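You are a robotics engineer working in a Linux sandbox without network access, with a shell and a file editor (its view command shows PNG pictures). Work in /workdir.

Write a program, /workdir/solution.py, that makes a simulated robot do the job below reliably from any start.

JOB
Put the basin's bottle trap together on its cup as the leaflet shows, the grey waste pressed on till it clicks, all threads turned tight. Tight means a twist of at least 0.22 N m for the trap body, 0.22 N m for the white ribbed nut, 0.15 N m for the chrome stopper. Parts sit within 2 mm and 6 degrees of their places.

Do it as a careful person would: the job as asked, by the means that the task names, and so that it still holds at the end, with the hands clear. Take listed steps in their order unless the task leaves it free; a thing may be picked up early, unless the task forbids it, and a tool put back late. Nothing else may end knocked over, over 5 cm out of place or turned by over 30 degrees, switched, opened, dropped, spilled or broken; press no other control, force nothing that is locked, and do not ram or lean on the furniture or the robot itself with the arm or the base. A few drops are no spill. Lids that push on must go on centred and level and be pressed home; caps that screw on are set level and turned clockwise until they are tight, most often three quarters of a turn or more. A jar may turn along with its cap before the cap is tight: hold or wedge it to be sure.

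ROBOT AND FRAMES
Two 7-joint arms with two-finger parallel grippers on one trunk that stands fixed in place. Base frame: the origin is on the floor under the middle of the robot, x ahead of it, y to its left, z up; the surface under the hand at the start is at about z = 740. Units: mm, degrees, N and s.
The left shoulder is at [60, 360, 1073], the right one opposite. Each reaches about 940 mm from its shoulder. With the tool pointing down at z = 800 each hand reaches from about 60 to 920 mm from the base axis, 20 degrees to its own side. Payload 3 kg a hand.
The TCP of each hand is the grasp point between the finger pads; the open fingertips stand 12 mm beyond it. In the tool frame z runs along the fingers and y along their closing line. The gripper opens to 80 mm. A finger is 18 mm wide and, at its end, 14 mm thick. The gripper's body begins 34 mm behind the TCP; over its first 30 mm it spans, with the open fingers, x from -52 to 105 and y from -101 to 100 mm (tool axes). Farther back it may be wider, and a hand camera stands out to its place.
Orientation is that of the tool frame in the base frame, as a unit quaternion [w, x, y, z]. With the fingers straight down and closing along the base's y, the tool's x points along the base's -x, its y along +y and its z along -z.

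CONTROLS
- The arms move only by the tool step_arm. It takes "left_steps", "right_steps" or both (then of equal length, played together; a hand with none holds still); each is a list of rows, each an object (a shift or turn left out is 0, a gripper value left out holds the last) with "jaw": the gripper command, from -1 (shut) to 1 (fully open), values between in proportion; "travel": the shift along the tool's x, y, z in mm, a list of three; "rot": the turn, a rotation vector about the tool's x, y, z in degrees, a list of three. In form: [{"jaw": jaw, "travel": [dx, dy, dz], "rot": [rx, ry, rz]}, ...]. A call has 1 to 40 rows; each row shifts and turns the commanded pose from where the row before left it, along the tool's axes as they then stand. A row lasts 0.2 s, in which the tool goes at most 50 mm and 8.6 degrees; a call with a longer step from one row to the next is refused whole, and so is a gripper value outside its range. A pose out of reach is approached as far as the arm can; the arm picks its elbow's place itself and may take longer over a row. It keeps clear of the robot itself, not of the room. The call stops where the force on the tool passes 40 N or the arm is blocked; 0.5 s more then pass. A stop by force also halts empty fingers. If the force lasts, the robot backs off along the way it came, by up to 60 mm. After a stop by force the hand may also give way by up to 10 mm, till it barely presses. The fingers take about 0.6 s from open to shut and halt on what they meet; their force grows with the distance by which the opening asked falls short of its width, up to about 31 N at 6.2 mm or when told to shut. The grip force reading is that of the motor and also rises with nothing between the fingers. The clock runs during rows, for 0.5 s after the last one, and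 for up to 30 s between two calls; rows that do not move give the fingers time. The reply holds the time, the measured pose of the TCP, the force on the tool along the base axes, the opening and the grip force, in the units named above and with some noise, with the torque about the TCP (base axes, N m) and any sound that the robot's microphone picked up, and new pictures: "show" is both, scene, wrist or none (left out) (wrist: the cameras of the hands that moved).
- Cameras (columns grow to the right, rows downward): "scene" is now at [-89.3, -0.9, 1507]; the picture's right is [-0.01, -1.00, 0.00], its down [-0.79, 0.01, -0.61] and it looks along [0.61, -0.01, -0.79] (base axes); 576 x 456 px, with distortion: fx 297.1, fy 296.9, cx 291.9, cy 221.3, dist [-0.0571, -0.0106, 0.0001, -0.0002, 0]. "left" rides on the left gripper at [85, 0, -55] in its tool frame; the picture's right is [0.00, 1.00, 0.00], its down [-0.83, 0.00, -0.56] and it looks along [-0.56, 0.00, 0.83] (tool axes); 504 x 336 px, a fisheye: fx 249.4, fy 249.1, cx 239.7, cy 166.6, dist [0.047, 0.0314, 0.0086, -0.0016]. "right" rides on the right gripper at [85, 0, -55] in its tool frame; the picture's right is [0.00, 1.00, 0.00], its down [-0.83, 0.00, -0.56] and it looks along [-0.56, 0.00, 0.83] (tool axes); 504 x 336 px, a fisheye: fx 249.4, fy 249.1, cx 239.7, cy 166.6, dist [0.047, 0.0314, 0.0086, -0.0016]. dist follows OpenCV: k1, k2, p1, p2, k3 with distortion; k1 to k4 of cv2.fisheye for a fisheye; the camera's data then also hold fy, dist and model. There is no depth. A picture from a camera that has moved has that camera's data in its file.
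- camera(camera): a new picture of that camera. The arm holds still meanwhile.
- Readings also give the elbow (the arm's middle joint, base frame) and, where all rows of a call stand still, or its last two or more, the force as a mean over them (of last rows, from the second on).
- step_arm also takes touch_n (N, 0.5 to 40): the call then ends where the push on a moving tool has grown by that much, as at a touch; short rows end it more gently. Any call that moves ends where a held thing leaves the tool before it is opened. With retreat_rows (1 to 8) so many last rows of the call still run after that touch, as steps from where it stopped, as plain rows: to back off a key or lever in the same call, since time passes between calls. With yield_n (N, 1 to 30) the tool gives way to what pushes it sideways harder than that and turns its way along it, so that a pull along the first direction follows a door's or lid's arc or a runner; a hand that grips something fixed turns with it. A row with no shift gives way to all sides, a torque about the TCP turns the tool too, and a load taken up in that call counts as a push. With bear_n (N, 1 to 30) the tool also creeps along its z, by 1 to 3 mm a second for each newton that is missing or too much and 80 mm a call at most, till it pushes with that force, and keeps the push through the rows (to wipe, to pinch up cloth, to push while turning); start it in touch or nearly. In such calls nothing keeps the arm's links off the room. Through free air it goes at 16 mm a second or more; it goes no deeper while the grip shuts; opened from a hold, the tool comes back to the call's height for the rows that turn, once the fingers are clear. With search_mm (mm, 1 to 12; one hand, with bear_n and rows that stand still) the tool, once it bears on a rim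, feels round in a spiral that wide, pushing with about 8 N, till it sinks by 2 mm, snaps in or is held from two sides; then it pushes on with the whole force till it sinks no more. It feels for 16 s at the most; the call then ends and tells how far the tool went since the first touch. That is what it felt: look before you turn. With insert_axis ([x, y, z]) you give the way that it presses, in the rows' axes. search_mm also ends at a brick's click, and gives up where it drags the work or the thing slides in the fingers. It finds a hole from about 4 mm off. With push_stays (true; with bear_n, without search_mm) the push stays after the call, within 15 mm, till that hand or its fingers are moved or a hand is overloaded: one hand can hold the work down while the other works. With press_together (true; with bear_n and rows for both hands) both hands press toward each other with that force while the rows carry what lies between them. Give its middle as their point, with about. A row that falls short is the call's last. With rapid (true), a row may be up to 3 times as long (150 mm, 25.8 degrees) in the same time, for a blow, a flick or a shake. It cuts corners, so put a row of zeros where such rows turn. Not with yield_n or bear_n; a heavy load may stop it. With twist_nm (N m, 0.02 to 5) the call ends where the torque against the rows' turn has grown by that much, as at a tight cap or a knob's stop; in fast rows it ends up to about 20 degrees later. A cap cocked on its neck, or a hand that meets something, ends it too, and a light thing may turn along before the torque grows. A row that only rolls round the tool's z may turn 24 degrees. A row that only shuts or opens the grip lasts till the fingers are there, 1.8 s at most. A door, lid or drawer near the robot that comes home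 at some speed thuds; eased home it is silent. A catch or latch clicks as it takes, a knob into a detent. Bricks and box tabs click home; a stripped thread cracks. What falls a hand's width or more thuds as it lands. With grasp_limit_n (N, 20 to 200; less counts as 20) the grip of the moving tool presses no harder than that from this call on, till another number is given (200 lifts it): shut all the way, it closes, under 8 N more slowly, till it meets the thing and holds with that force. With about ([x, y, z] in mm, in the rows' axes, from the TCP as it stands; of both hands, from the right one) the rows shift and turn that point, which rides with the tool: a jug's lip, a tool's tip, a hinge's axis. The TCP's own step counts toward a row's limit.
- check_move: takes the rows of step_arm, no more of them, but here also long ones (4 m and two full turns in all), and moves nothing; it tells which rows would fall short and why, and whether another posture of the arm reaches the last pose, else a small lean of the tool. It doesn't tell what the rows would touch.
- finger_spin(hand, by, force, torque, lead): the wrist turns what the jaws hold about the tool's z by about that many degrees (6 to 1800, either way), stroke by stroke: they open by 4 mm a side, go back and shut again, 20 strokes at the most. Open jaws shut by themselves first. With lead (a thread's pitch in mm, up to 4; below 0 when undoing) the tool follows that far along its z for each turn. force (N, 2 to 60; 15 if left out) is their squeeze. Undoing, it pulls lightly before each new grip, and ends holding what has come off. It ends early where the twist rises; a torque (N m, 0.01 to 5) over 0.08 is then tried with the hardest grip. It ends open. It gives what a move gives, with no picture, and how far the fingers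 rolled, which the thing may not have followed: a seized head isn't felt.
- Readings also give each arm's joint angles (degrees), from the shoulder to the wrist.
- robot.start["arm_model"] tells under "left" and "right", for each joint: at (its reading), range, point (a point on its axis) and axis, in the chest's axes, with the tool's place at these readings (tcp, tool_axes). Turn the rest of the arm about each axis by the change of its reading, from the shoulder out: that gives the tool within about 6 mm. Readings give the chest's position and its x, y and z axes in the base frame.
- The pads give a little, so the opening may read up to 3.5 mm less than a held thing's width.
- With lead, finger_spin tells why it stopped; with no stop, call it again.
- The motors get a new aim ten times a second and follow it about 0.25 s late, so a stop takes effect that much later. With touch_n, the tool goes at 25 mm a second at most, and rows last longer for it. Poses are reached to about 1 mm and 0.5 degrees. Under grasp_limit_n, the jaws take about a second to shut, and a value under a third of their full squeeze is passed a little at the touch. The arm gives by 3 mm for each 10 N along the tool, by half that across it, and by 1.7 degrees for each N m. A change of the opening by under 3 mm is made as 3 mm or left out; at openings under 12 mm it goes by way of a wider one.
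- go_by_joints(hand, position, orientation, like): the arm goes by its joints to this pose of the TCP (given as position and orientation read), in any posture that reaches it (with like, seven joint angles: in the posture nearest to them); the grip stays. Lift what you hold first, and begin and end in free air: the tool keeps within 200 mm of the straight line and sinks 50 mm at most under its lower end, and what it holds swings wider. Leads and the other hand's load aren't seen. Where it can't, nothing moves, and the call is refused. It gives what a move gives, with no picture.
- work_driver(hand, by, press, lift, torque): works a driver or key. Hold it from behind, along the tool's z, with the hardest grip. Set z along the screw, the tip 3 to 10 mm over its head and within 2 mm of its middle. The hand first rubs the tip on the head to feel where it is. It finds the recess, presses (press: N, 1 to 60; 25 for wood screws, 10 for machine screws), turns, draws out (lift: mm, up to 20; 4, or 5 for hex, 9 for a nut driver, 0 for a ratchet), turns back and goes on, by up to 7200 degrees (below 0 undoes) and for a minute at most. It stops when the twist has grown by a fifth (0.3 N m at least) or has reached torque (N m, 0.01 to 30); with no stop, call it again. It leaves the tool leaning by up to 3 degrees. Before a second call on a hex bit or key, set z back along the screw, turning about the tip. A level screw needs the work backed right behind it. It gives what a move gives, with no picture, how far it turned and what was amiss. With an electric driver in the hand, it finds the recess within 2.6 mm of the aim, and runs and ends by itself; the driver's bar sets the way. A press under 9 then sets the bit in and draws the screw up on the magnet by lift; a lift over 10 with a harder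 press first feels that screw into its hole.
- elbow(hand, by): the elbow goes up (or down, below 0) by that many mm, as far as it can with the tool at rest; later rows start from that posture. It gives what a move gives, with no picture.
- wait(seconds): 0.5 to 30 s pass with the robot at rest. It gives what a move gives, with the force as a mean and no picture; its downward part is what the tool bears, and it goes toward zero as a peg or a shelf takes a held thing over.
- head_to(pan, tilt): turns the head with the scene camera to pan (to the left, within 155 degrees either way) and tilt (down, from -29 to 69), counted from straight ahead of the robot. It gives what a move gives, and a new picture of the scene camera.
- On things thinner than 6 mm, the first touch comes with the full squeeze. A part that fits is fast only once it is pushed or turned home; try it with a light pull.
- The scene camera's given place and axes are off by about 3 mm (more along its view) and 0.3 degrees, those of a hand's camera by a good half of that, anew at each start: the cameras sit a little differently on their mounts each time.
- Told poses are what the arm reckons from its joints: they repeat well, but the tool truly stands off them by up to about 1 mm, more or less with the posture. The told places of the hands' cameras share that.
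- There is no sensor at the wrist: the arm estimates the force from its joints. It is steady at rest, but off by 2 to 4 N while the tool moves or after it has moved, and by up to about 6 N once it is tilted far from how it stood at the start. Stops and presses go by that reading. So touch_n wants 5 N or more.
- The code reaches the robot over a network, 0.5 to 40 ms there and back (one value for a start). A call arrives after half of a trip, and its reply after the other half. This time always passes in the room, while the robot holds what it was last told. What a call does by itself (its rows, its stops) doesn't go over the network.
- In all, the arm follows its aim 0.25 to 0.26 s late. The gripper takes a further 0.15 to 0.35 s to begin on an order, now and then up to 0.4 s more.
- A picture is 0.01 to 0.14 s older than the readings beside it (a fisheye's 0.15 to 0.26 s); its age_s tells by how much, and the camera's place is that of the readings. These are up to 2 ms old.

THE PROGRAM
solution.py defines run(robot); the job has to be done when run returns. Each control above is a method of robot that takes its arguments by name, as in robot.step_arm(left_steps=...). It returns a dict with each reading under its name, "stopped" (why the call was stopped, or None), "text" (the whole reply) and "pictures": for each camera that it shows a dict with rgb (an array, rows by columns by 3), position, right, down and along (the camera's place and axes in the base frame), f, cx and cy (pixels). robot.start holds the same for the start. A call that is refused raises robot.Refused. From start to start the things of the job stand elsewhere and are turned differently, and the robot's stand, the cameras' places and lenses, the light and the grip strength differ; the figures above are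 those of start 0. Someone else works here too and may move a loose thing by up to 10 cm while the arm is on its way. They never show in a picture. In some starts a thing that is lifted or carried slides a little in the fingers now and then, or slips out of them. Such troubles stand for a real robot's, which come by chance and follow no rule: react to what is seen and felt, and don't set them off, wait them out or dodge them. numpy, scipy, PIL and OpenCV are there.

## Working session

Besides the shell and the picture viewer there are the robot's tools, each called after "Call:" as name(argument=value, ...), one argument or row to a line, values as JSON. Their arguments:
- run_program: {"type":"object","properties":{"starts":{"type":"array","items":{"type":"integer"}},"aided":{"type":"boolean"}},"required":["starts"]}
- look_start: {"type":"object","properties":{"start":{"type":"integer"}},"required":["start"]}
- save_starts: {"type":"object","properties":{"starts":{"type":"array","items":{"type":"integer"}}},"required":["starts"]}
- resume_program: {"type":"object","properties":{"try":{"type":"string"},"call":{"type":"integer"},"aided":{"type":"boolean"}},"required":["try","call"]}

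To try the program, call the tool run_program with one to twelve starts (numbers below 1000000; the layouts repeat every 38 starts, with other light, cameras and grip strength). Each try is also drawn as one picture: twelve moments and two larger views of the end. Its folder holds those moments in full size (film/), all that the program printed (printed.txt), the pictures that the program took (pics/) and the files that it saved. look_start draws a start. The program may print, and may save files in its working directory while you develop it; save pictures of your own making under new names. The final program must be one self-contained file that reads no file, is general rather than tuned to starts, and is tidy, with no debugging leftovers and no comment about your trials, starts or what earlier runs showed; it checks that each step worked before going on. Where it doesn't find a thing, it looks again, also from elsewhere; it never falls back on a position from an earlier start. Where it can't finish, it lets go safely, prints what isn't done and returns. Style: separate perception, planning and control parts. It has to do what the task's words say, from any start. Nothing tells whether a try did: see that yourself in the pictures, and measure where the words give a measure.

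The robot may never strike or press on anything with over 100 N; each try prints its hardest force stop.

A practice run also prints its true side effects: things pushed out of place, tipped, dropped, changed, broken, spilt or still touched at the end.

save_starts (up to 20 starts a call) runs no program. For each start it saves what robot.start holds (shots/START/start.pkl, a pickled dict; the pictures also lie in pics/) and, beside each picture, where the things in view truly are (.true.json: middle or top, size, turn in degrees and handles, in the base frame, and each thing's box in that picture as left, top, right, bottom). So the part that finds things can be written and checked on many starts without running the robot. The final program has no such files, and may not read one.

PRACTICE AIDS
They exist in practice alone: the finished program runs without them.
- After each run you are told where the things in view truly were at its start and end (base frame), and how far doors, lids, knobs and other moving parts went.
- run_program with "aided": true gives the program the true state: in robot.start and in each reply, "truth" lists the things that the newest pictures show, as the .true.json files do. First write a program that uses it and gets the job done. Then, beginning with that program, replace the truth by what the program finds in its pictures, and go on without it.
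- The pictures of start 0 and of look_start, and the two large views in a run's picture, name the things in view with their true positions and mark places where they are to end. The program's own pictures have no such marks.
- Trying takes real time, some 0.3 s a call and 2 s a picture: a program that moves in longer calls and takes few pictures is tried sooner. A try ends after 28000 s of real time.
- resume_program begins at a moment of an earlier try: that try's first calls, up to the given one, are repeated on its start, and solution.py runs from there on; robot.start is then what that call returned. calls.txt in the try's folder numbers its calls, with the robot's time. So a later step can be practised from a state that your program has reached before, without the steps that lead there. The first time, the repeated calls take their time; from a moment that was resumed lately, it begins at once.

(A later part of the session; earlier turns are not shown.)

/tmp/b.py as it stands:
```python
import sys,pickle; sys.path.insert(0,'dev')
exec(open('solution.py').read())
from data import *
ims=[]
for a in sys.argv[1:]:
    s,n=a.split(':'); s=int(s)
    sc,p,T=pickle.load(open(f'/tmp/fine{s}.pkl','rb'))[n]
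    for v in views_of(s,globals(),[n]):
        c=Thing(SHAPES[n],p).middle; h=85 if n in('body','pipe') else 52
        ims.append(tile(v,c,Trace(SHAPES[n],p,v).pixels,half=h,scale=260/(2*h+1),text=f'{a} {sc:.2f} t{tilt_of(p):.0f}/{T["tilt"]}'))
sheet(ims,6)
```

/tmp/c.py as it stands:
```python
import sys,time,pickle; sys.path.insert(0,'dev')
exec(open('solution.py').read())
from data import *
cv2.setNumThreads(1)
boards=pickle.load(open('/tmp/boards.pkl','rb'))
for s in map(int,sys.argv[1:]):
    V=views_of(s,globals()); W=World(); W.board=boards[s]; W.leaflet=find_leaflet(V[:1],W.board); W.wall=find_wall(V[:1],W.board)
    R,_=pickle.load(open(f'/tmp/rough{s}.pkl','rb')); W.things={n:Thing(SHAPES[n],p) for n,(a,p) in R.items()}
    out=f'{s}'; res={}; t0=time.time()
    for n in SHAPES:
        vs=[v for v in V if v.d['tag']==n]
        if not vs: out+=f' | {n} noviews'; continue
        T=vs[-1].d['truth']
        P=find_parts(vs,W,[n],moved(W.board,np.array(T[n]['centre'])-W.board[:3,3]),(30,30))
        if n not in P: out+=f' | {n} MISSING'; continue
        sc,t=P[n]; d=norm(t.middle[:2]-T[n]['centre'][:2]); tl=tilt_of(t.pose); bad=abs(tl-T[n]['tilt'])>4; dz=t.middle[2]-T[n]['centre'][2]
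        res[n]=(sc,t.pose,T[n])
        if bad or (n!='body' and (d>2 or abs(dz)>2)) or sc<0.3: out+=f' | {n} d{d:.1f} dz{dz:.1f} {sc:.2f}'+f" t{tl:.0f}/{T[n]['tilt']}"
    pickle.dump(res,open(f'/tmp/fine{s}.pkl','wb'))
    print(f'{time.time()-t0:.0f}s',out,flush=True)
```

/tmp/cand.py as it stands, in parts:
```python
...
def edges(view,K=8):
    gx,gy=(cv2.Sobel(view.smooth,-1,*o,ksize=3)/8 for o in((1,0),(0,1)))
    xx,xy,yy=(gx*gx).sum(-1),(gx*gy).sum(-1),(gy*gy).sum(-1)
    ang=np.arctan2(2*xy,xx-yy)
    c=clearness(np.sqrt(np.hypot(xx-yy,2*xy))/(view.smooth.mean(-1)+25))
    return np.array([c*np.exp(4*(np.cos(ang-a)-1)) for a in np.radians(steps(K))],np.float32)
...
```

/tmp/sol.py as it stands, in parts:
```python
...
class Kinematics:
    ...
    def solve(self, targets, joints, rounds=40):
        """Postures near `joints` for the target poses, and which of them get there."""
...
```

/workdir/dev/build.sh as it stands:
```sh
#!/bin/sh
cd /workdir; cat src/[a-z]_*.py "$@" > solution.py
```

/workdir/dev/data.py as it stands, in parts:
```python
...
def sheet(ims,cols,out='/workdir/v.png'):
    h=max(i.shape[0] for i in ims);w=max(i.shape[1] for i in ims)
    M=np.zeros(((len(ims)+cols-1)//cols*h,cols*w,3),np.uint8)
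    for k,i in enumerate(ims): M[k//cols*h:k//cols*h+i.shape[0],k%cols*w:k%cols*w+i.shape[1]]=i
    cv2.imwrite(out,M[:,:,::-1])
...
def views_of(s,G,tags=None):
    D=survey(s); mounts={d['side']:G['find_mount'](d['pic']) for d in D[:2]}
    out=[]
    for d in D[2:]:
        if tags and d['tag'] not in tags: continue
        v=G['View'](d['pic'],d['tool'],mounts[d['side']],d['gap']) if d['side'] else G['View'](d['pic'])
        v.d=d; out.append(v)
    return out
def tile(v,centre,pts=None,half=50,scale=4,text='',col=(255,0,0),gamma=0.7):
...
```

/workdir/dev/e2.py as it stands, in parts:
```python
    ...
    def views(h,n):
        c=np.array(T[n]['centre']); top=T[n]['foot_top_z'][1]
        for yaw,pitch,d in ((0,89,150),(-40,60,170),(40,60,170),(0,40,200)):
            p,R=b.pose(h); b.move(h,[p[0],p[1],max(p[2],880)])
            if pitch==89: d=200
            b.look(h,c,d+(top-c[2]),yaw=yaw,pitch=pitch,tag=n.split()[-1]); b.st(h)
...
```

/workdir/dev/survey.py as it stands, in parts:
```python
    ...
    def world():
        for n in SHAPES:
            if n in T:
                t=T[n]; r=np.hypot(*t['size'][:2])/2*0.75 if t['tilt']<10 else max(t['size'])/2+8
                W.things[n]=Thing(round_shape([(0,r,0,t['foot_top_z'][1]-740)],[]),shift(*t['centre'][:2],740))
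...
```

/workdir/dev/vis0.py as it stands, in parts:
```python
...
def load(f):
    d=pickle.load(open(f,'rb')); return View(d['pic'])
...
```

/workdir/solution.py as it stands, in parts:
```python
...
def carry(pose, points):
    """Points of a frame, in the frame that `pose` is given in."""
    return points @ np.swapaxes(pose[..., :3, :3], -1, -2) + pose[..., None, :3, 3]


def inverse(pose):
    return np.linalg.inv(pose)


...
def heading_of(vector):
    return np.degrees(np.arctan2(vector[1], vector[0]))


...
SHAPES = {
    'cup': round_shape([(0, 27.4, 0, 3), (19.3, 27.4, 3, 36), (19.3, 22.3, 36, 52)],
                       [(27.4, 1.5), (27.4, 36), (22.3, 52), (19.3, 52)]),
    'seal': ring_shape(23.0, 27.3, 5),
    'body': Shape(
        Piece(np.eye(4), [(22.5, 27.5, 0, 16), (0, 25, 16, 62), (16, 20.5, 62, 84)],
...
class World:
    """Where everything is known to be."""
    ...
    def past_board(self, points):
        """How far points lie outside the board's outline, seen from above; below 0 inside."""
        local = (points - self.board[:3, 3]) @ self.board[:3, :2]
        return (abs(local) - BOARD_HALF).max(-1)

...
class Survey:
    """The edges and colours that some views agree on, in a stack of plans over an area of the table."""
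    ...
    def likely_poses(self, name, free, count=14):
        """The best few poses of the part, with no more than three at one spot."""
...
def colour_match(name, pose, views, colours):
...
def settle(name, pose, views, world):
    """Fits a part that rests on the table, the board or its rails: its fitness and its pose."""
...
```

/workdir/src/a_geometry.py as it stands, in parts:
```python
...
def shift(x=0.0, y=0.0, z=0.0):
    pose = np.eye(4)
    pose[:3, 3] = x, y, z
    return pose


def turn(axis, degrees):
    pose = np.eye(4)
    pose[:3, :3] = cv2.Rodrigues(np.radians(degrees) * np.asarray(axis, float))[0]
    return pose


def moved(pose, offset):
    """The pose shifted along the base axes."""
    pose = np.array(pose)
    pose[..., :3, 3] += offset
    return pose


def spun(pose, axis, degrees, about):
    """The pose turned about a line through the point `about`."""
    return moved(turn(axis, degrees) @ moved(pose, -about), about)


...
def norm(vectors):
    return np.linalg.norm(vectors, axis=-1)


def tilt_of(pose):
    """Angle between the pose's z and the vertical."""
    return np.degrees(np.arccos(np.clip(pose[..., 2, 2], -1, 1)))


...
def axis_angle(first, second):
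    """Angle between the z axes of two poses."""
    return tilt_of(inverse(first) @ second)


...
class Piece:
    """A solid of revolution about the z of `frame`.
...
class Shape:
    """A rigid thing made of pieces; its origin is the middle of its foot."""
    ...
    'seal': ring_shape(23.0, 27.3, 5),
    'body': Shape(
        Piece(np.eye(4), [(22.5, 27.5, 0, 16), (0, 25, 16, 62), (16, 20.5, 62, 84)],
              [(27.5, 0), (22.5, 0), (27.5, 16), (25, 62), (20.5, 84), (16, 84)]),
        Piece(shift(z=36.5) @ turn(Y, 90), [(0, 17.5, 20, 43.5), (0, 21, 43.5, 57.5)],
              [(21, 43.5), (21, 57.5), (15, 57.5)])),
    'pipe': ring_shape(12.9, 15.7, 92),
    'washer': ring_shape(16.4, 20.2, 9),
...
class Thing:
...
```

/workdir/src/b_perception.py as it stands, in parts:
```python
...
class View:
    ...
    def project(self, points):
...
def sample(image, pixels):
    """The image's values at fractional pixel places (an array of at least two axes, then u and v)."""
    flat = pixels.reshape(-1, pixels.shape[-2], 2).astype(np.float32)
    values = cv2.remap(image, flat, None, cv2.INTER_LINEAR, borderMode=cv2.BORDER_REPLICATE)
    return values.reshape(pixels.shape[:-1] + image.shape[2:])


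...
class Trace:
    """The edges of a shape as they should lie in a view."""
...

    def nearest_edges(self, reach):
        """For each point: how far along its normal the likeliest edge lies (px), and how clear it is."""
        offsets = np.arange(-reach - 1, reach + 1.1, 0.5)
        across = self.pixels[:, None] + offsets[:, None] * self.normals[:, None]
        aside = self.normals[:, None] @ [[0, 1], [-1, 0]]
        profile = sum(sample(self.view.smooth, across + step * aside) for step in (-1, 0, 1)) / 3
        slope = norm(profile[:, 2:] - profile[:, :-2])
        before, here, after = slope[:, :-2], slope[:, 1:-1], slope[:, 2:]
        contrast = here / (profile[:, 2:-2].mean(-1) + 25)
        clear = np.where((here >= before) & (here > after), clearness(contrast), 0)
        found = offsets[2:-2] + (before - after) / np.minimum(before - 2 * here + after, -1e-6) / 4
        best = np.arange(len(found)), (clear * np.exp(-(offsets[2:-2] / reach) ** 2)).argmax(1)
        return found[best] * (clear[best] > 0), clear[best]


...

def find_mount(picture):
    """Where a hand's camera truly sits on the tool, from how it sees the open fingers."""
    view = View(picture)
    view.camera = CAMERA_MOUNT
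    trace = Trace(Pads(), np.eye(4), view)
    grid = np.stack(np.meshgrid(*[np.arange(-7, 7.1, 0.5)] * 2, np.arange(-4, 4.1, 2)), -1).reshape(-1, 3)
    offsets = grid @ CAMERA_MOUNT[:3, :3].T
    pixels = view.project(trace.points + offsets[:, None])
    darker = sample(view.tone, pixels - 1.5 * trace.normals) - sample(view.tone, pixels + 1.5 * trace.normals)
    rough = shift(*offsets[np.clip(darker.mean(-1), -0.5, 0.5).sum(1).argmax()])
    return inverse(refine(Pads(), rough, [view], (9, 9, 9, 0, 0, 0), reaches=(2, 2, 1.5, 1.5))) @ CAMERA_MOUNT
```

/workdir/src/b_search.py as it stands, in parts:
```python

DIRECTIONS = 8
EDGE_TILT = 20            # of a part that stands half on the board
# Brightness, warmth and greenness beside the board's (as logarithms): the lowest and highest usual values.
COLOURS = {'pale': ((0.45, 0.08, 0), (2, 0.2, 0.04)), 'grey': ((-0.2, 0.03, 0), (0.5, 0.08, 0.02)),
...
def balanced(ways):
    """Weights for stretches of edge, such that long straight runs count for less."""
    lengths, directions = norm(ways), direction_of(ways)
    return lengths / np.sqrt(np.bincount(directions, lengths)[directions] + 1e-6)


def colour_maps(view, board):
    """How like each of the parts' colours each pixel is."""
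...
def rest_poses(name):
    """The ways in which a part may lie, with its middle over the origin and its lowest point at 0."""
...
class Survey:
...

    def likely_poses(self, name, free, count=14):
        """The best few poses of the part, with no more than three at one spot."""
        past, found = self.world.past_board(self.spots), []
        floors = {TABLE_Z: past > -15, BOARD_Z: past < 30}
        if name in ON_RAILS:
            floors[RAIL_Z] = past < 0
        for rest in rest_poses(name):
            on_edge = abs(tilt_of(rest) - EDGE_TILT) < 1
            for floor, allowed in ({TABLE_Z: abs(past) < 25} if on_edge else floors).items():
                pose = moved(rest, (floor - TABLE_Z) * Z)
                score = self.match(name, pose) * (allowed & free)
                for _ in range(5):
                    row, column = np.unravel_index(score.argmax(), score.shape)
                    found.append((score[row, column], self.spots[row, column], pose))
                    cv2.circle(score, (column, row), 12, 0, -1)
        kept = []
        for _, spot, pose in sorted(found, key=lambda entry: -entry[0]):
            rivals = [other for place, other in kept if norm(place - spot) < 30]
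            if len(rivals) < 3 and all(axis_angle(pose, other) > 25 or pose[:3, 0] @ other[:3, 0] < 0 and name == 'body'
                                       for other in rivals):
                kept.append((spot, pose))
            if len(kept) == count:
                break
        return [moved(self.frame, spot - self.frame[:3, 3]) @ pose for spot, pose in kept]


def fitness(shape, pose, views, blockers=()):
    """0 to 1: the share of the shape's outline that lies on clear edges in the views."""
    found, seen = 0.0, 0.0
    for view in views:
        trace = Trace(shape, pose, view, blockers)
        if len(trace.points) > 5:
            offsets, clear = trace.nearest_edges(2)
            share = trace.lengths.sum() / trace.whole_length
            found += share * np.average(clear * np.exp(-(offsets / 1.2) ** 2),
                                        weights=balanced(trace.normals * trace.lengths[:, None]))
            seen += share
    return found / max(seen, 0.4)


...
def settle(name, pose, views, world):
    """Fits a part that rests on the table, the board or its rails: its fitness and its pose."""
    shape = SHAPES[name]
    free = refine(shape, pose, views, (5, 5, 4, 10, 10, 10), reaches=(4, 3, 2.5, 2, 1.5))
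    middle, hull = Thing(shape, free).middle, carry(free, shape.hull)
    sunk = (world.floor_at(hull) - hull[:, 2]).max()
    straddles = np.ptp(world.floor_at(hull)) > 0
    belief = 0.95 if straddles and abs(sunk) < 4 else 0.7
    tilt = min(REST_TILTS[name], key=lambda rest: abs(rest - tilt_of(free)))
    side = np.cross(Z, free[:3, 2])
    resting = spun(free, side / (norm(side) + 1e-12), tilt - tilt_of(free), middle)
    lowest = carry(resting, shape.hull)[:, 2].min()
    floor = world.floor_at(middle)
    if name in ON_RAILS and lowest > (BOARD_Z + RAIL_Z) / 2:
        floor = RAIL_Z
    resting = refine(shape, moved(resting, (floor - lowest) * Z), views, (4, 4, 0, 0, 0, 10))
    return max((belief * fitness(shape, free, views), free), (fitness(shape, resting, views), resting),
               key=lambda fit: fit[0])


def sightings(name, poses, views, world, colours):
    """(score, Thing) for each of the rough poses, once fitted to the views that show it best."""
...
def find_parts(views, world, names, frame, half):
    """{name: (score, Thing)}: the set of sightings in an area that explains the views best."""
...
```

View /workdir/v.png

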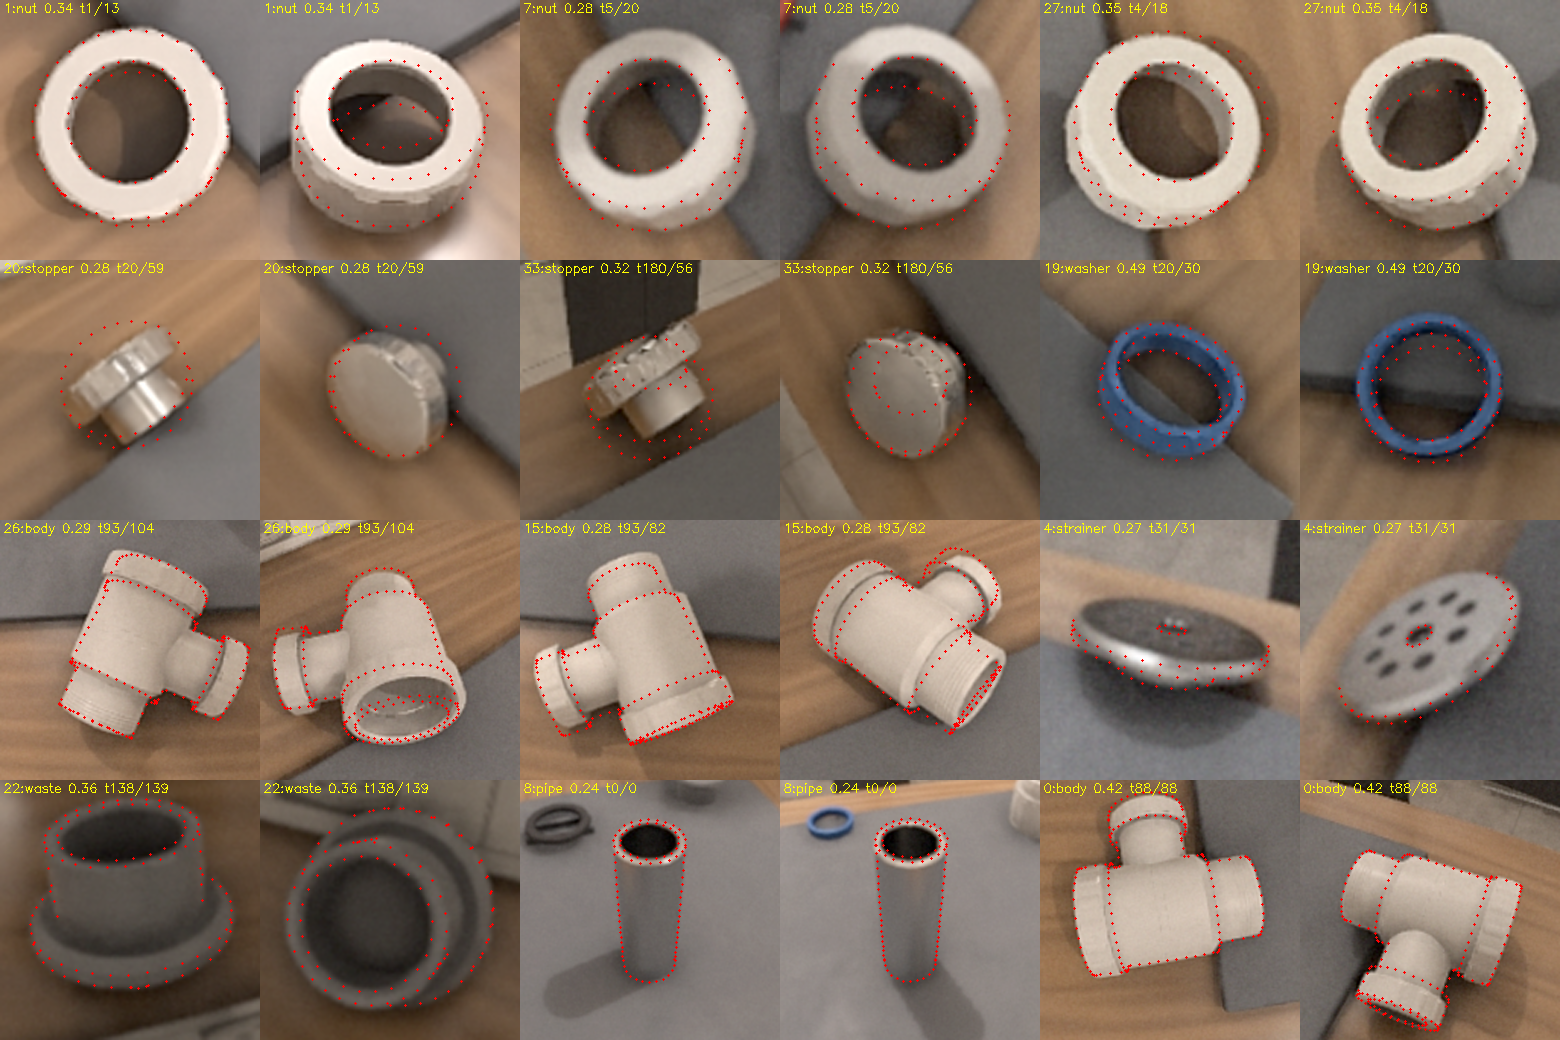

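```bash
cd /workdir && python3 - <<'E'
p='src/b_perception.py'; s=open(p).read()
a=s.index("    def nearest_edges"); b=s.index("def find_mount")
s=s[:a]+'''    def edges_across(self, reach):
        """Offsets along the normals (px), and how clear an edge each point has at each of them."""
        offsets = np.arange(-reach - 1, reach + 1.1, 0.5)
        across = self.pixels[:, None] + offsets[:, None] * self.normals[:, None]
        aside = self.normals[:, None] @ [[0, 1], [-1, 0]]
        profile = sum(sample(self.view.smooth, across + step * aside) for step in (-1, 0, 1)) / 3
        slope = norm(profile[:, 2:] - profile[:, :-2])
        before, here, after = slope[:, :-2], slope[:, 1:-1], slope[:, 2:]
        contrast = here / (profile[:, 2:-2].mean(-1) + 25)
        return (offsets[2:-2] + (before - after) / np.minimum(before - 2 * here + after, -1e-6) / 4,
                np.where((here >= before) & (here > after), clearness(contrast), 0))

    def nearest_edges(self, reach):
        """For each point: how far along its normal the likeliest edge lies (px), and how clear it is."""
        offsets, clear = self.edges_across(reach)
        best = np.arange(len(clear)), (clear * np.exp(-np.linspace(-1, 1, clear.shape[1]) ** 2)).argmax(1)
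        return offsets[best] * (clear[best] > 0), clear[best]

    def slopes(self, middle, axes):
        """How far each point goes along its normal (px) for a mm along and a degree about each axis."""
        motions = np.concatenate([np.broadcast_to(axes.T[:, None], (3,) + self.points.shape),
                                  np.radians(np.cross(axes.T[:, None], self.points - middle))])
        return ((self.view.project(self.points + motions / 10) - self.pixels) * self.normals).sum(-1) * 10


def clearness(contrast):
    """0 to 1: how surely a change of colour (per px, as a share of the brightness) is an edge."""
    return contrast ** 2 / (contrast ** 2 + 0.07 ** 2)


def traces(shape, pose, views, blockers):
    return [trace for trace in (Trace(shape, pose, view, blockers) for view in views) if len(trace.points) > 5]


def nudged(shape, pose, step, axes):
    return moved(spun(pose, axes @ step[3:], 1, Thing(shape, pose).middle), axes @ step[:3])


def leap(shape, pose, views, slack, blockers=(), axes=np.eye(3), reach=10):
    """Of many poses within the slack, about the one whose outline lies on the most edges."""
    shown = traces(shape, pose, views, blockers)
    if not shown:
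        return pose
    slopes = np.hstack([trace.slopes(Thing(shape, pose).middle, axes) for trace in shown]).astype(np.float32)
    clear = np.vstack([trace.edges_across(reach)[1] * trace.lengths[:, None] for trace in shown]).astype(np.float32)
    chance = np.random.default_rng(0)
    leaders = np.zeros((1, 6))
    for spread, blur in ((0.8, 3.0), (0.35, 2.3), (0.15, 1.8)):
        tries = np.vstack([leaders, chance.choice(leaders, 800) + chance.normal(0, spread, (800, 6)) * slack])
        columns = (tries.astype(np.float32) @ slopes + reach) * 2
        rows = np.broadcast_to(np.arange(len(clear), dtype=np.float32), columns.shape)
        score = cv2.remap(cv2.GaussianBlur(clear, (0, 1), blur), columns, rows, cv2.INTER_LINEAR).sum(1)
        score *= 1 - 0.03 * ((tries / np.maximum(slack, 1e-3)) ** 2).sum(1)
        leaders = tries[np.argsort(-score)[:12]]
    return nudged(shape, pose, leaders[0], axes)


def refine(shape, pose, views, slack, blockers=(), axes=np.eye(3), reaches=(2.5, 2, 1.5, 1.5)):
    """Fits the pose to the nearest edges in the views.

    `slack` tells how far the first pose may be off: mm along and degrees about each of the `axes`.
    """
    change = np.zeros(6)
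    stiffness = np.diag(1 / np.maximum(slack, 1e-3) ** 2)
    for reach in reaches:
        matrix, vector = stiffness.copy(), -stiffness @ change
        for trace in traces(shape, pose, views, blockers):
            offsets, clear = trace.nearest_edges(reach)
            slopes = trace.slopes(Thing(shape, pose).middle, axes)
            weights = clear * trace.lengths / 8 / (1 + (2 * offsets / reach) ** 2)
            matrix += slopes * weights @ slopes.T
            vector += slopes * weights @ offsets
        step = np.linalg.solve(matrix, vector)
        change += step
        pose = nudged(shape, pose, step, axes)
    return pose


def fit(shape, pose, views, slack, blockers=(), axes=np.eye(3)):
    """The pose near the given one at which the shape matches the views best."""
    return refine(shape, leap(shape, pose, views, np.array(slack), blockers, axes), views, slack, blockers, axes)


'''+s[b:]
open(p,'w').write(s)
p='src/b_search.py'; s=open(p).read()
s=s.replace("free = refine(shape, pose, views, (5, 5, 4, 10, 10, 10), reaches=(4, 3, 2.5, 2, 1.5))","free = fit(shape, pose, views, (3, 3, 4, 10, 10, 8))")
s=s.replace("resting = refine(shape, moved(resting, (floor - lowest) * Z), views, (4, 4, 0, 0, 0, 10))","resting = fit(shape, moved(resting, (floor - lowest) * Z), views, (3, 3, 0, 0, 0, 6))")
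s=s.replace('''    for view in views:
        trace = Trace(shape, pose, view, blockers)
        if len(trace.points) > 5:
            offsets, clear = trace.nearest_edges(2)
            share = trace.lengths.sum() / trace.whole_length
            found += share * np.average(clear * np.exp(-(offsets / 1.2) ** 2),
                                        weights=balanced(trace.normals * trace.lengths[:, None]))
            seen += share
''','''    for trace in traces(shape, pose, views, blockers):
        offsets, clear = trace.nearest_edges(2)
        share = trace.lengths.sum() / trace.whole_length
        found += share * np.average(clear * np.exp(-(offsets / 1.2) ** 2),
                                    weights=balanced(trace.normals * trace.lengths[:, None]))
        seen += share
''')
s=s.replace('''            rivals = [other for place, other in kept if norm(place - spot) < 30]
            if len(rivals) < 3 and all(axis_angle(pose, other) > 25 or pose[:3, 0] @ other[:3, 0] < 0 and name == 'body'
                                       for other in rivals):
''','''            rivals = [other for place, other in kept if norm(place - spot) < 30 and abs(tilt_of(pose) - tilt_of(other)) < 1]
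            if len(rivals) < 2 and all(norm(pose - other).max() > 0.7 for other in rivals):
''').replace("count=14","count=16").replace("with no more than three at one spot","with no more than two of a kind at one spot")
open(p,'w').write(s)
E
dev/build.sh
export OMP_NUM_THREADS=1 OPENBLAS_NUM_THREADS=1; python3 /tmp/c.py $(seq 0 18) > /tmp/o1 & python3 /tmp/c.py $(seq 19 37) > /tmp/o2; wait; cat /tmp/o1 /tmp/o2 | grep '|'
```

```text
7s 3 | strainer d0.9 dz0.1 0.43 t4/0
7s 4 | nut d0.4 dz0.3 0.61 t12/16 | strainer d3.5 dz2.8 0.28 t34/31
7s 6 | pipe d1.1 dz-0.0 0.26 t0/0
7s 8 | pipe d1.4 dz-0.0 0.25 t0/0
7s 10 | body d14.3 dz1.3 0.40 t93/104
7s 11 | strainer d1.2 dz-1.8 0.42 t4/0
6s 15 | body d15.0 dz6.5 0.35 t87/82 | strainer d1.2 dz-0.6 0.41 t10/4
7s 20 | pipe d1.3 dz-0.0 0.30 t0/0 | stopper d2.1 dz-0.2 0.30 t2/59
8s 22 | body d15.8 dz-1.1 0.40 t99/104
8s 26 | body d14.5 dz-0.9 0.37 t93/104
7s 28 | strainer d1.5 dz1.1 0.46 t27/32
6s 33 | pipe d2.1 dz-0.0 0.28 t0/0 | strainer d0.3 dz-0.4 0.48 t5/0
7s 34 | pipe d0.4 dz-0.0 0.29 t0/0
```

```bash
cd /workdir && sed -i 's/scale=260/scale=390/; s/sheet(ims,6)/sheet(ims,4)/' /tmp/b.py && python3 /tmp/b.py 30:body 9:body 26:body 33:stopper 20:stopper 19:washer
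```

```text
(no output)
```

View /workdir/v.png

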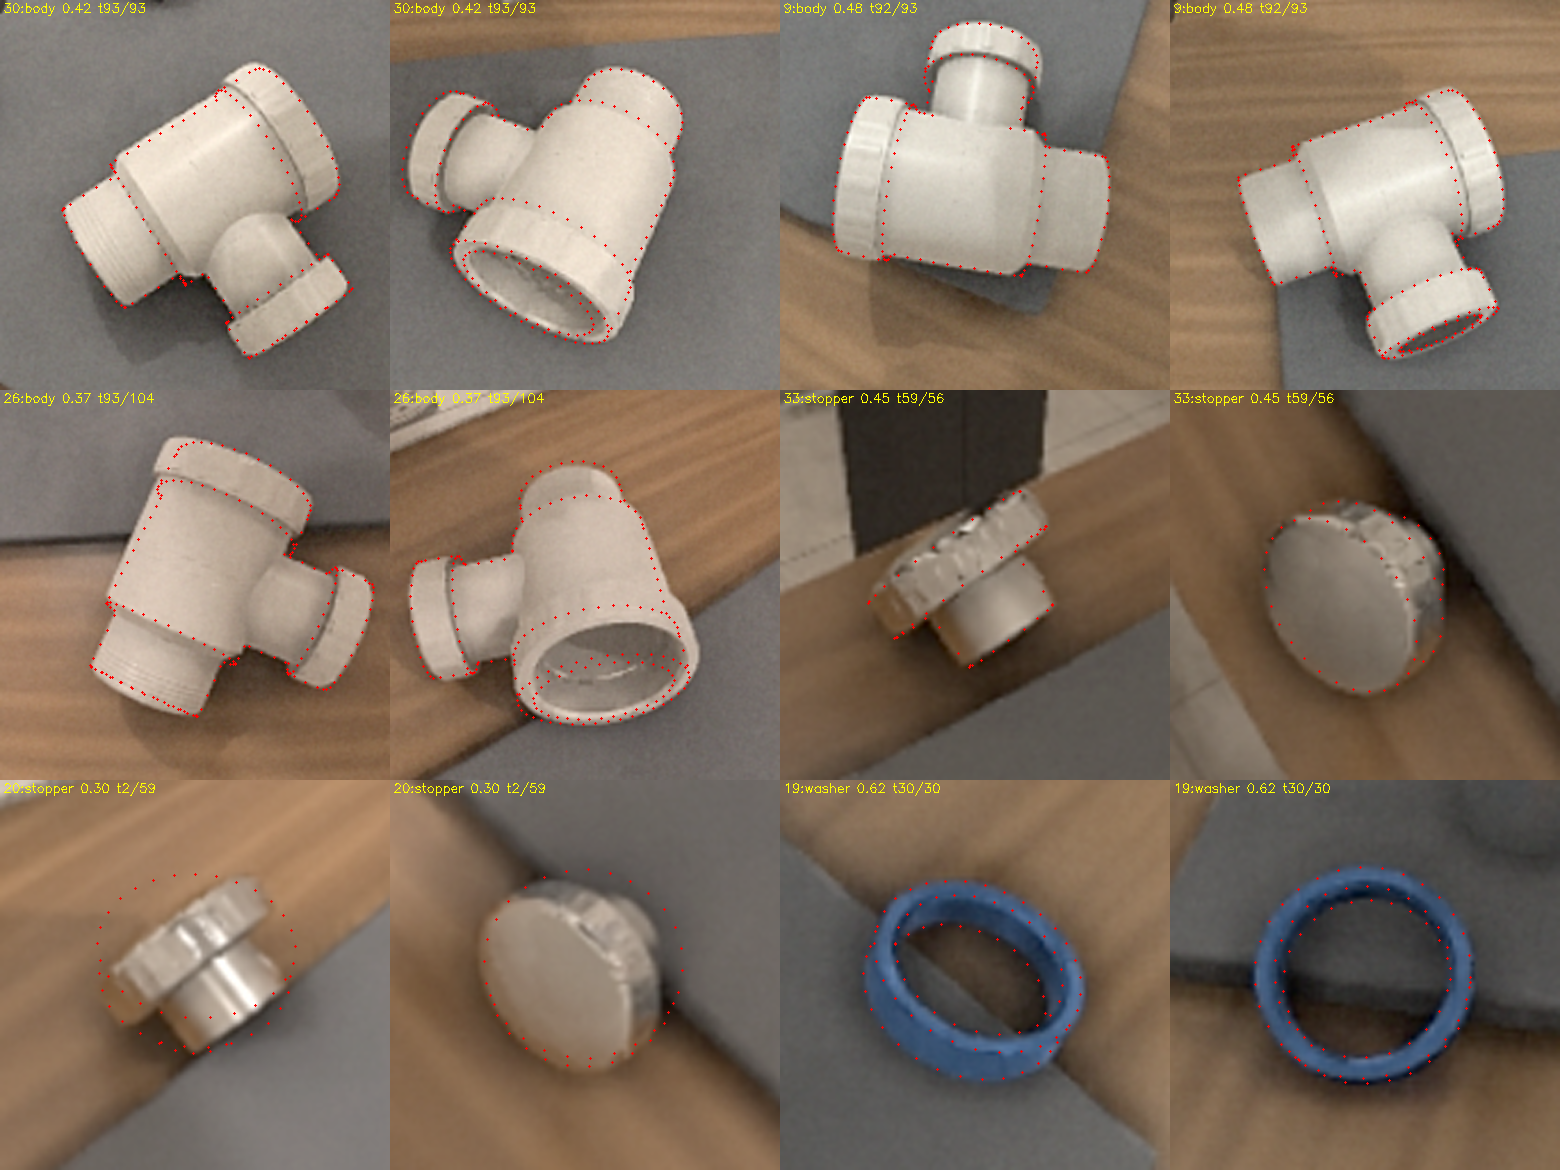

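```bash
cd /workdir && cat > /tmp/rimb.py <<'E'
import sys,time,pickle; sys.path.insert(0,'dev')
exec(open('solution.py').read())
from data import *
sh=SHAPES['body']; acc={}; E=[]
for s in range(38):
    sc,p,T=pickle.load(open(f'/tmp/fine{s}.pkl','rb'))['body']
    if abs(tilt_of(p)-T['tilt'])>2.5: continue
    vs=views_of(s,globals(),['body']); p=refine(sh,p,vs,(3,3,3,5,5,5))
    E.append(np.r_[carry(inverse(p),np.array([T['centre']],float))[0],tilt_of(p)-T['tilt']])
    for v in vs:
        tr=Trace(sh,p,v); o,c=tr.nearest_edges(3)
        for j,pc in enumerate(sh.pieces):
            F=p@pc.frame; L=carry(inverse(F),tr.points); r=np.hypot(L[:,0],L[:,1])
            dr=((v.project(tr.points+0.1*(L*[1,1,0]/r[:,None])@F[:3,:3].T)-tr.pixels)*tr.normals).sum(1)*10; dz=((v.project(tr.points+0.1*F[:3,2])-tr.pixels)*tr.normals).sum(1)*10
            for k in range(len(o)):
                key=(round(r[k],2),round(L[k,2],2))
                if key not in pc.rims:
                    if key[0] not in [t[1] for t in pc.tubes]: continue
                    key=(key[0],'side')
                acc.setdefault((j,)+key,[]).append((dr[k],dz[k],o[k],c[k]))
E=np.array(E); print(len(E),E.mean(0).round(2),E.std(0).round(2))
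for key,a in acc.items():
    a=np.array(a); x=np.zeros(2)
    if len(a)<30: continue
    for _ in range(12):
        w=a[:,3]/(1+((a[:,2]-a[:,:2]@x)/0.8)**2); x=np.linalg.solve(a[:,:2].T*w@a[:,:2]+np.eye(2)*2,a[:,:2].T*w@a[:,2])
    print('   ',*key,'n',len(a),'clear %.2f'%a[:,3].mean(),'dr %.2f dz %.2f'%tuple(x),'mad %.2f'%np.median(abs(a[:,2]-a[:,:2]@x)[a[:,3]>0.2]))
E
python3 /tmp/rimb.py; cat > /tmp/d.py <<'E'
import sys,time,pickle; sys.path.insert(0,'dev')
exec(open('solution.py').read())
from data import *
boards=pickle.load(open('/tmp/boards.pkl','rb'))
s=20;n='stopper'
V=views_of(s,globals(),[n]); W=World(); W.board=boards[s]; W.wall=600; T=V[-1].d['truth'][n]; print(T, W.past_board(np.array(T['centre'],float)))
S=Survey(V,W,moved(W.board,np.array(T['centre'])-W.board[:3,3]),(30,30))
for p in S.likely_poses(n,True):
    sc,q=settle(n,p,V,W); print(round(tilt_of(p)),round(heading_of(p[:3,2])),(Thing(SHAPES[n],p).middle-T['centre']).round(),'->',round(sc,2),round(tilt_of(q)),round(heading_of(q[:3,2])),(Thing(SHAPES[n],q).middle-T['centre']).round(),colour_match(n,q,V,S.colours).round(2))
E
python3 /tmp/d.py
```

```text
32 [15.08 -0.62 41.98  0.18] [0.56 1.18 0.62 0.9 ]
    0 27.5 0.0 n 1598 clear 0.92 dr -0.04 dz -0.06 mad 0.36
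    0 27.5 16.0 n 1433 clear 0.60 dr -0.85 dz -1.17 mad 0.86
    0 25.0 62.0 n 1325 clear 0.61 dr -1.97 dz -0.30 mad 0.92
    0 20.5 84.0 n 1186 clear 0.94 dr -0.59 dz -0.02 mad 0.34
    0 27.5 side n 380 clear 0.92 dr 0.60 dz 0.00 mad 0.74
    0 25.0 side n 854 clear 0.94 dr 0.55 dz 0.00 mad 0.38
    0 20.5 side n 446 clear 0.97 dr 0.19 dz -0.00 mad 0.40
    1 21.0 43.5 n 1272 clear 0.83 dr -0.26 dz 0.65 mad 0.83
    1 21.0 57.5 n 1186 clear 0.90 dr -0.33 dz -0.03 mad 0.55
    1 17.5 side n 462 clear 0.91 dr -0.14 dz -0.00 mad 0.91
    1 21.0 side n 383 clear 0.89 dr 0.38 dz -0.00 mad 0.67
    1 15.0 57.5 n 264 clear 0.92 dr 0.69 dz -0.17 mad 0.57
    0 22.5 -0.0 n 594 clear 0.88 dr 1.10 dz -0.18 mad 0.57
    0 16.0 84.0 n 373 clear 0.92 dr 1.68 dz 0.09 mad 0.49
{'name': 'chrome stopper', 'centre': [760.0, 194.0, 755.0], 'size': [37.0, 37.0, 24.0], 'yaw': 90.0, 'tilt': 59, 'foot_top_z': [728.0, 783.0]} 11.440510430358643
20 135 [ 0.  0. -0.] -> 0.36 21 148 [ 3.  0. -2.] 0.54
20 -165 [-1.  2. -0.] -> 0.33 18 178 [-0.  1. -1.] 0.59
0 0 [-2. -1. -3.] -> 0.4 2 -113 [-1.  2. -0.] 0.59
180 15 [-2. -1. -3.] -> 0.28 180 139 [-2. -1. -3.] 0.59
180 15 [-2.  1.  7.] -> 0.31 172 151 [-1.  1.  7.] 0.44
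59 135 [ 1. -2.  0.] -> 0.28 59 123 [ 1. -2.  0.] 0.56
0 0 [-1.  2.  7.] -> 0.36 0 -25 [-1.  1. -3.] 0.6
59 135 [ 2.  1. 10.] -> 0.29 59 127 [2. 2. 0.] 0.41
59 105 [-13. -35.   0.] -> 0.12 59 114 [ -9. -30.  10.] 0.02
20 -135 [-13. -28.  -0.] -> 0.14 0 8 [-14. -25.   7.] 0.03
20 105 [-13. -28.  -0.] -> 0.13 0 -42 [-14. -26.   7.] 0.03
20 165 [-26.  20.  -0.] -> 0.19 0 -105 [-23.  14.   7.] 0.12
59 -165 [-13.  25.   0.] -> 0.21 59 -158 [-13.  23.   0.] 0.01
59 -165 [-12.  28.  10.] -> 0.16 59 -171 [-9. 28.  0.] 0.01
20 -75 [ 19. -26.  -0.] -> 0.13 0 -55 [ 20. -23.  -3.] 0.01
59 -75 [ 23. -23.   0.] -> 0.19 59 -81 [ 19. -18.   0.] 0.19
```

```bash
cd /workdir && cat >> /tmp/d.py <<'E'
ims=[]
for s,h in ((20,125),(33,None)):
    V=views_of(s,globals(),[n]); T=V[-1].d['truth'][n]
    if h is None: h=heading_of(pickle.load(open(f'/tmp/fine{s}.pkl','rb'))[n][1][:3,2])
    p=shift(*T['centre'])@turn(Z,h)@turn(Y,T['tilt'])@shift(z=-12); p=fit(SHAPES[n],p,V,(1,1,1,1,1,10))
    for v in V:
        tr=Trace(SHAPES[n],p,v); o,c=tr.nearest_edges(2)
        ims.append(tile(v,T['centre'],tr.pixels,half=38,scale=5,text=f'{fitness(SHAPES[n],p,[v]):.2f}'))
        ims.append(tile(v,T['centre'],(tr.pixels+o[:,None]*tr.normals)[c>0.4],half=38,scale=5,col=(0,255,0)))
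sheet(ims,4)
E
python3 /tmp/d.py >/dev/null
```

```text
(no output)
```

View /workdir/v.png

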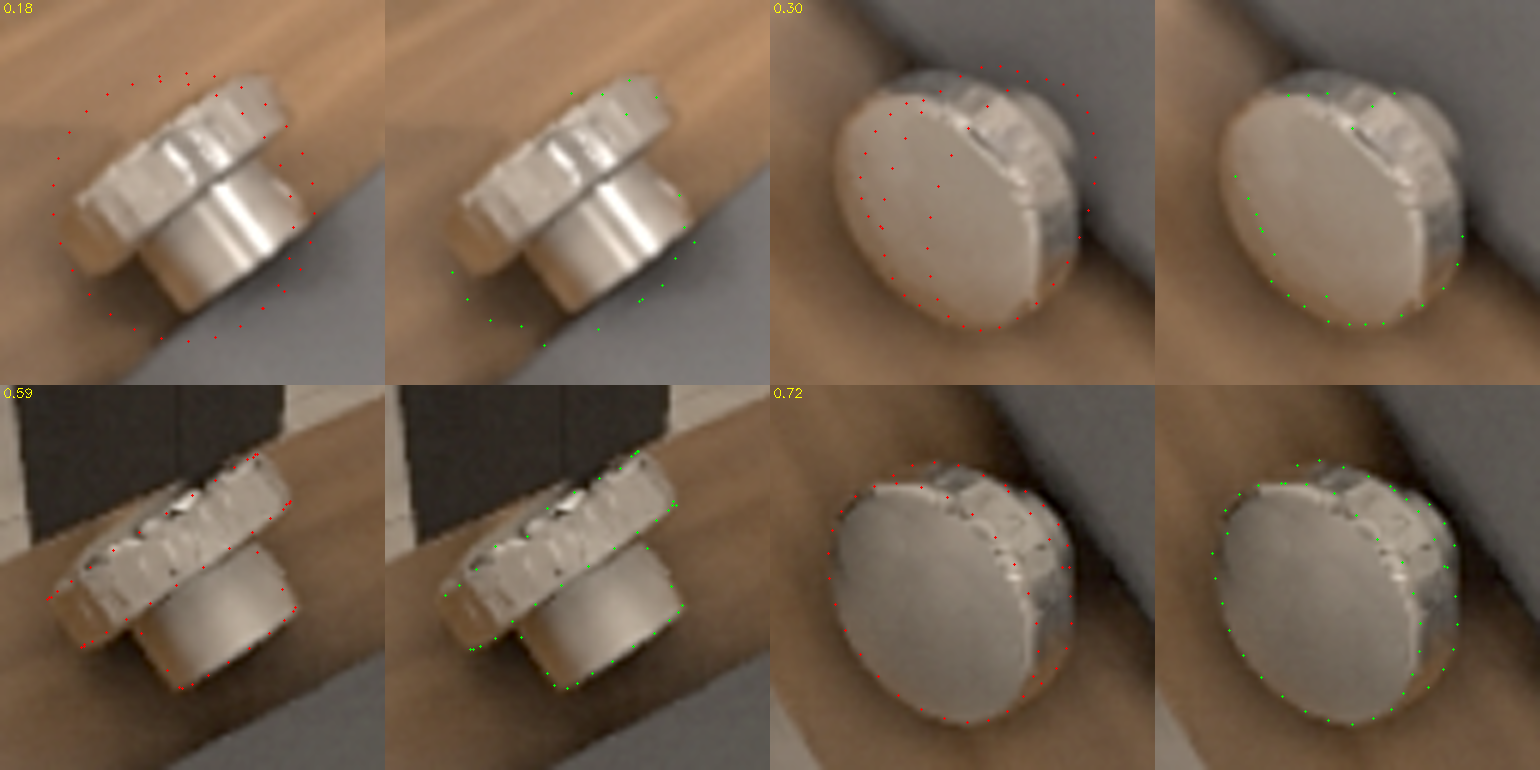

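```bash
cd /workdir && python3 - <<'E'
p='src/a_geometry.py'; s=open(p).read()
a=s.index("    'body': Shape("); b=s.index("    'pipe':")
s=s[:a]+'''    'body': Shape(
        Piece(np.eye(4), [(23.4, 27.8, 0, 14.3), (0, 25.5, 14.3, 59.5), (0, 23, 59.5, 61.7), (17.3, 20.6, 61.7, 84)],
              [(27.6, 0), (23.4, 0), (27.8, 14.3), (25.5, 59.5), (23, 61.7), (20.2, 84), (17.3, 84)]),
        Piece(shift(z=36.5) @ turn(Y, 90), [(0, 17.4, 20, 44), (0, 21.2, 44, 57.5)],
              [(21, 44), (20.8, 57.5), (15.7, 57.5)])),
'''+s[b:]
open(p,'w').write(s)
p='src/b_search.py'; s=open(p).read()
s=s.replace('''    free = fit(shape, pose, views, (3, 3, 4, 10, 10, 8))
''','''    free = fit(shape, leap(shape, pose, views, LOOSE), views, LOOSE)
''').replace("DIRECTIONS = 8\n","DIRECTIONS = 8\nLOOSE = np.array([3, 3, 4, 8, 8, 8])     # how far a rough pose may be off\n")
s+='''

def study_part(views, world, name, near, half=36):
    """(score, Thing) for one part in close views, whichever way it lies; None if it isn't about there."""
    found = find_parts(views, world, [name], moved(world.board, near - world.board[:3, 3]), (half, half))
    if not found:
        return None
    shape, middle = SHAPES[name], found[name][1].middle
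    poses = [leap(shape, moved(rest, middle - Thing(shape, rest).middle), views, LOOSE) for rest in rest_poses(name)]
    poses.sort(key=lambda pose: -fitness(shape, pose, views))
    colours = {view: colour_maps(view, world.board) for view in views}
    return max([found[name]] + sightings(name, poses[:4], views, world, colours), key=lambda sighting: sighting[0])
'''
open(p,'w').write(s)
s=open('/tmp/c.py').read()
s=s.replace("P=find_parts(vs,W,[n],moved(W.board,np.array(T[n]['centre'])-W.board[:3,3]),(30,30))","P={n:study_part(vs,W,n,np.array(T[n]['centre'],float))}").replace("if n not in P:","if P[n] is None:")
open('/tmp/c.py','w').write(s)
E
dev/build.sh
export OMP_NUM_THREADS=1 OPENBLAS_NUM_THREADS=1; python3 /tmp/c.py $(seq 0 18) > /tmp/o1 & python3 /tmp/c.py $(seq 19 37) > /tmp/o2; wait; cat /tmp/o1 /tmp/o2 | grep '|'; python3 /tmp/rimb.py
```

```text
14s 4 | strainer d3.0 dz2.4 0.29 t34/31
15s 6 | pipe d1.1 dz-0.0 0.27 t0/0
13s 8 | pipe d1.4 dz-0.0 0.25 t0/0
14s 20 | pipe d1.3 dz-0.0 0.30 t0/0
14s 28 | strainer d1.5 dz1.2 0.46 t27/32
13s 33 | pipe d2.0 dz-0.0 0.28 t0/0 | strainer d0.2 dz-0.5 0.48 t5/0
13s 34 | pipe d0.4 dz-0.0 0.29 t0/0
37 [15.06 -0.26 41.89 -0.06] [0.52 1.08 0.57 0.77]
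    0 27.6 -0.0 n 1780 clear 0.93 dr 0.09 dz -0.06 mad 0.33
    0 27.8 14.3 n 1649 clear 0.76 dr -0.33 dz -1.10 mad 0.78
    0 25.5 59.5 n 1486 clear 0.73 dr -0.09 dz -1.00 mad 0.58
    0 23.0 61.7 n 1235 clear 0.66 dr -0.87 dz 0.02 mad 0.46
    0 20.2 84.0 n 1155 clear 0.94 dr -0.49 dz 0.01 mad 0.33
    0 27.8 side n 441 clear 0.94 dr 0.61 dz 0.00 mad 0.64
    0 25.5 side n 969 clear 0.94 dr 0.21 dz 0.00 mad 0.25
    0 20.6 side n 536 clear 0.97 dr 0.10 dz -0.00 mad 0.32
    1 21.0 44.0 n 1502 clear 0.85 dr -0.07 dz 0.55 mad 0.71
    1 20.8 57.5 n 1037 clear 0.91 dr -0.55 dz 0.08 mad 0.47
    1 17.4 side n 523 clear 0.93 dr -0.00 dz -0.15 mad 0.99
    1 21.2 side n 442 clear 0.89 dr 0.18 dz -0.00 mad 0.69
    0 23.4 -0.0 n 713 clear 0.91 dr 1.26 dz -0.14 mad 0.55
    0 17.3 84.0 n 438 clear 0.93 dr 1.20 dz 0.13 mad 0.44
    1 15.7 57.5 n 240 clear 0.91 dr -0.17 dz -0.21 mad 0.41
```

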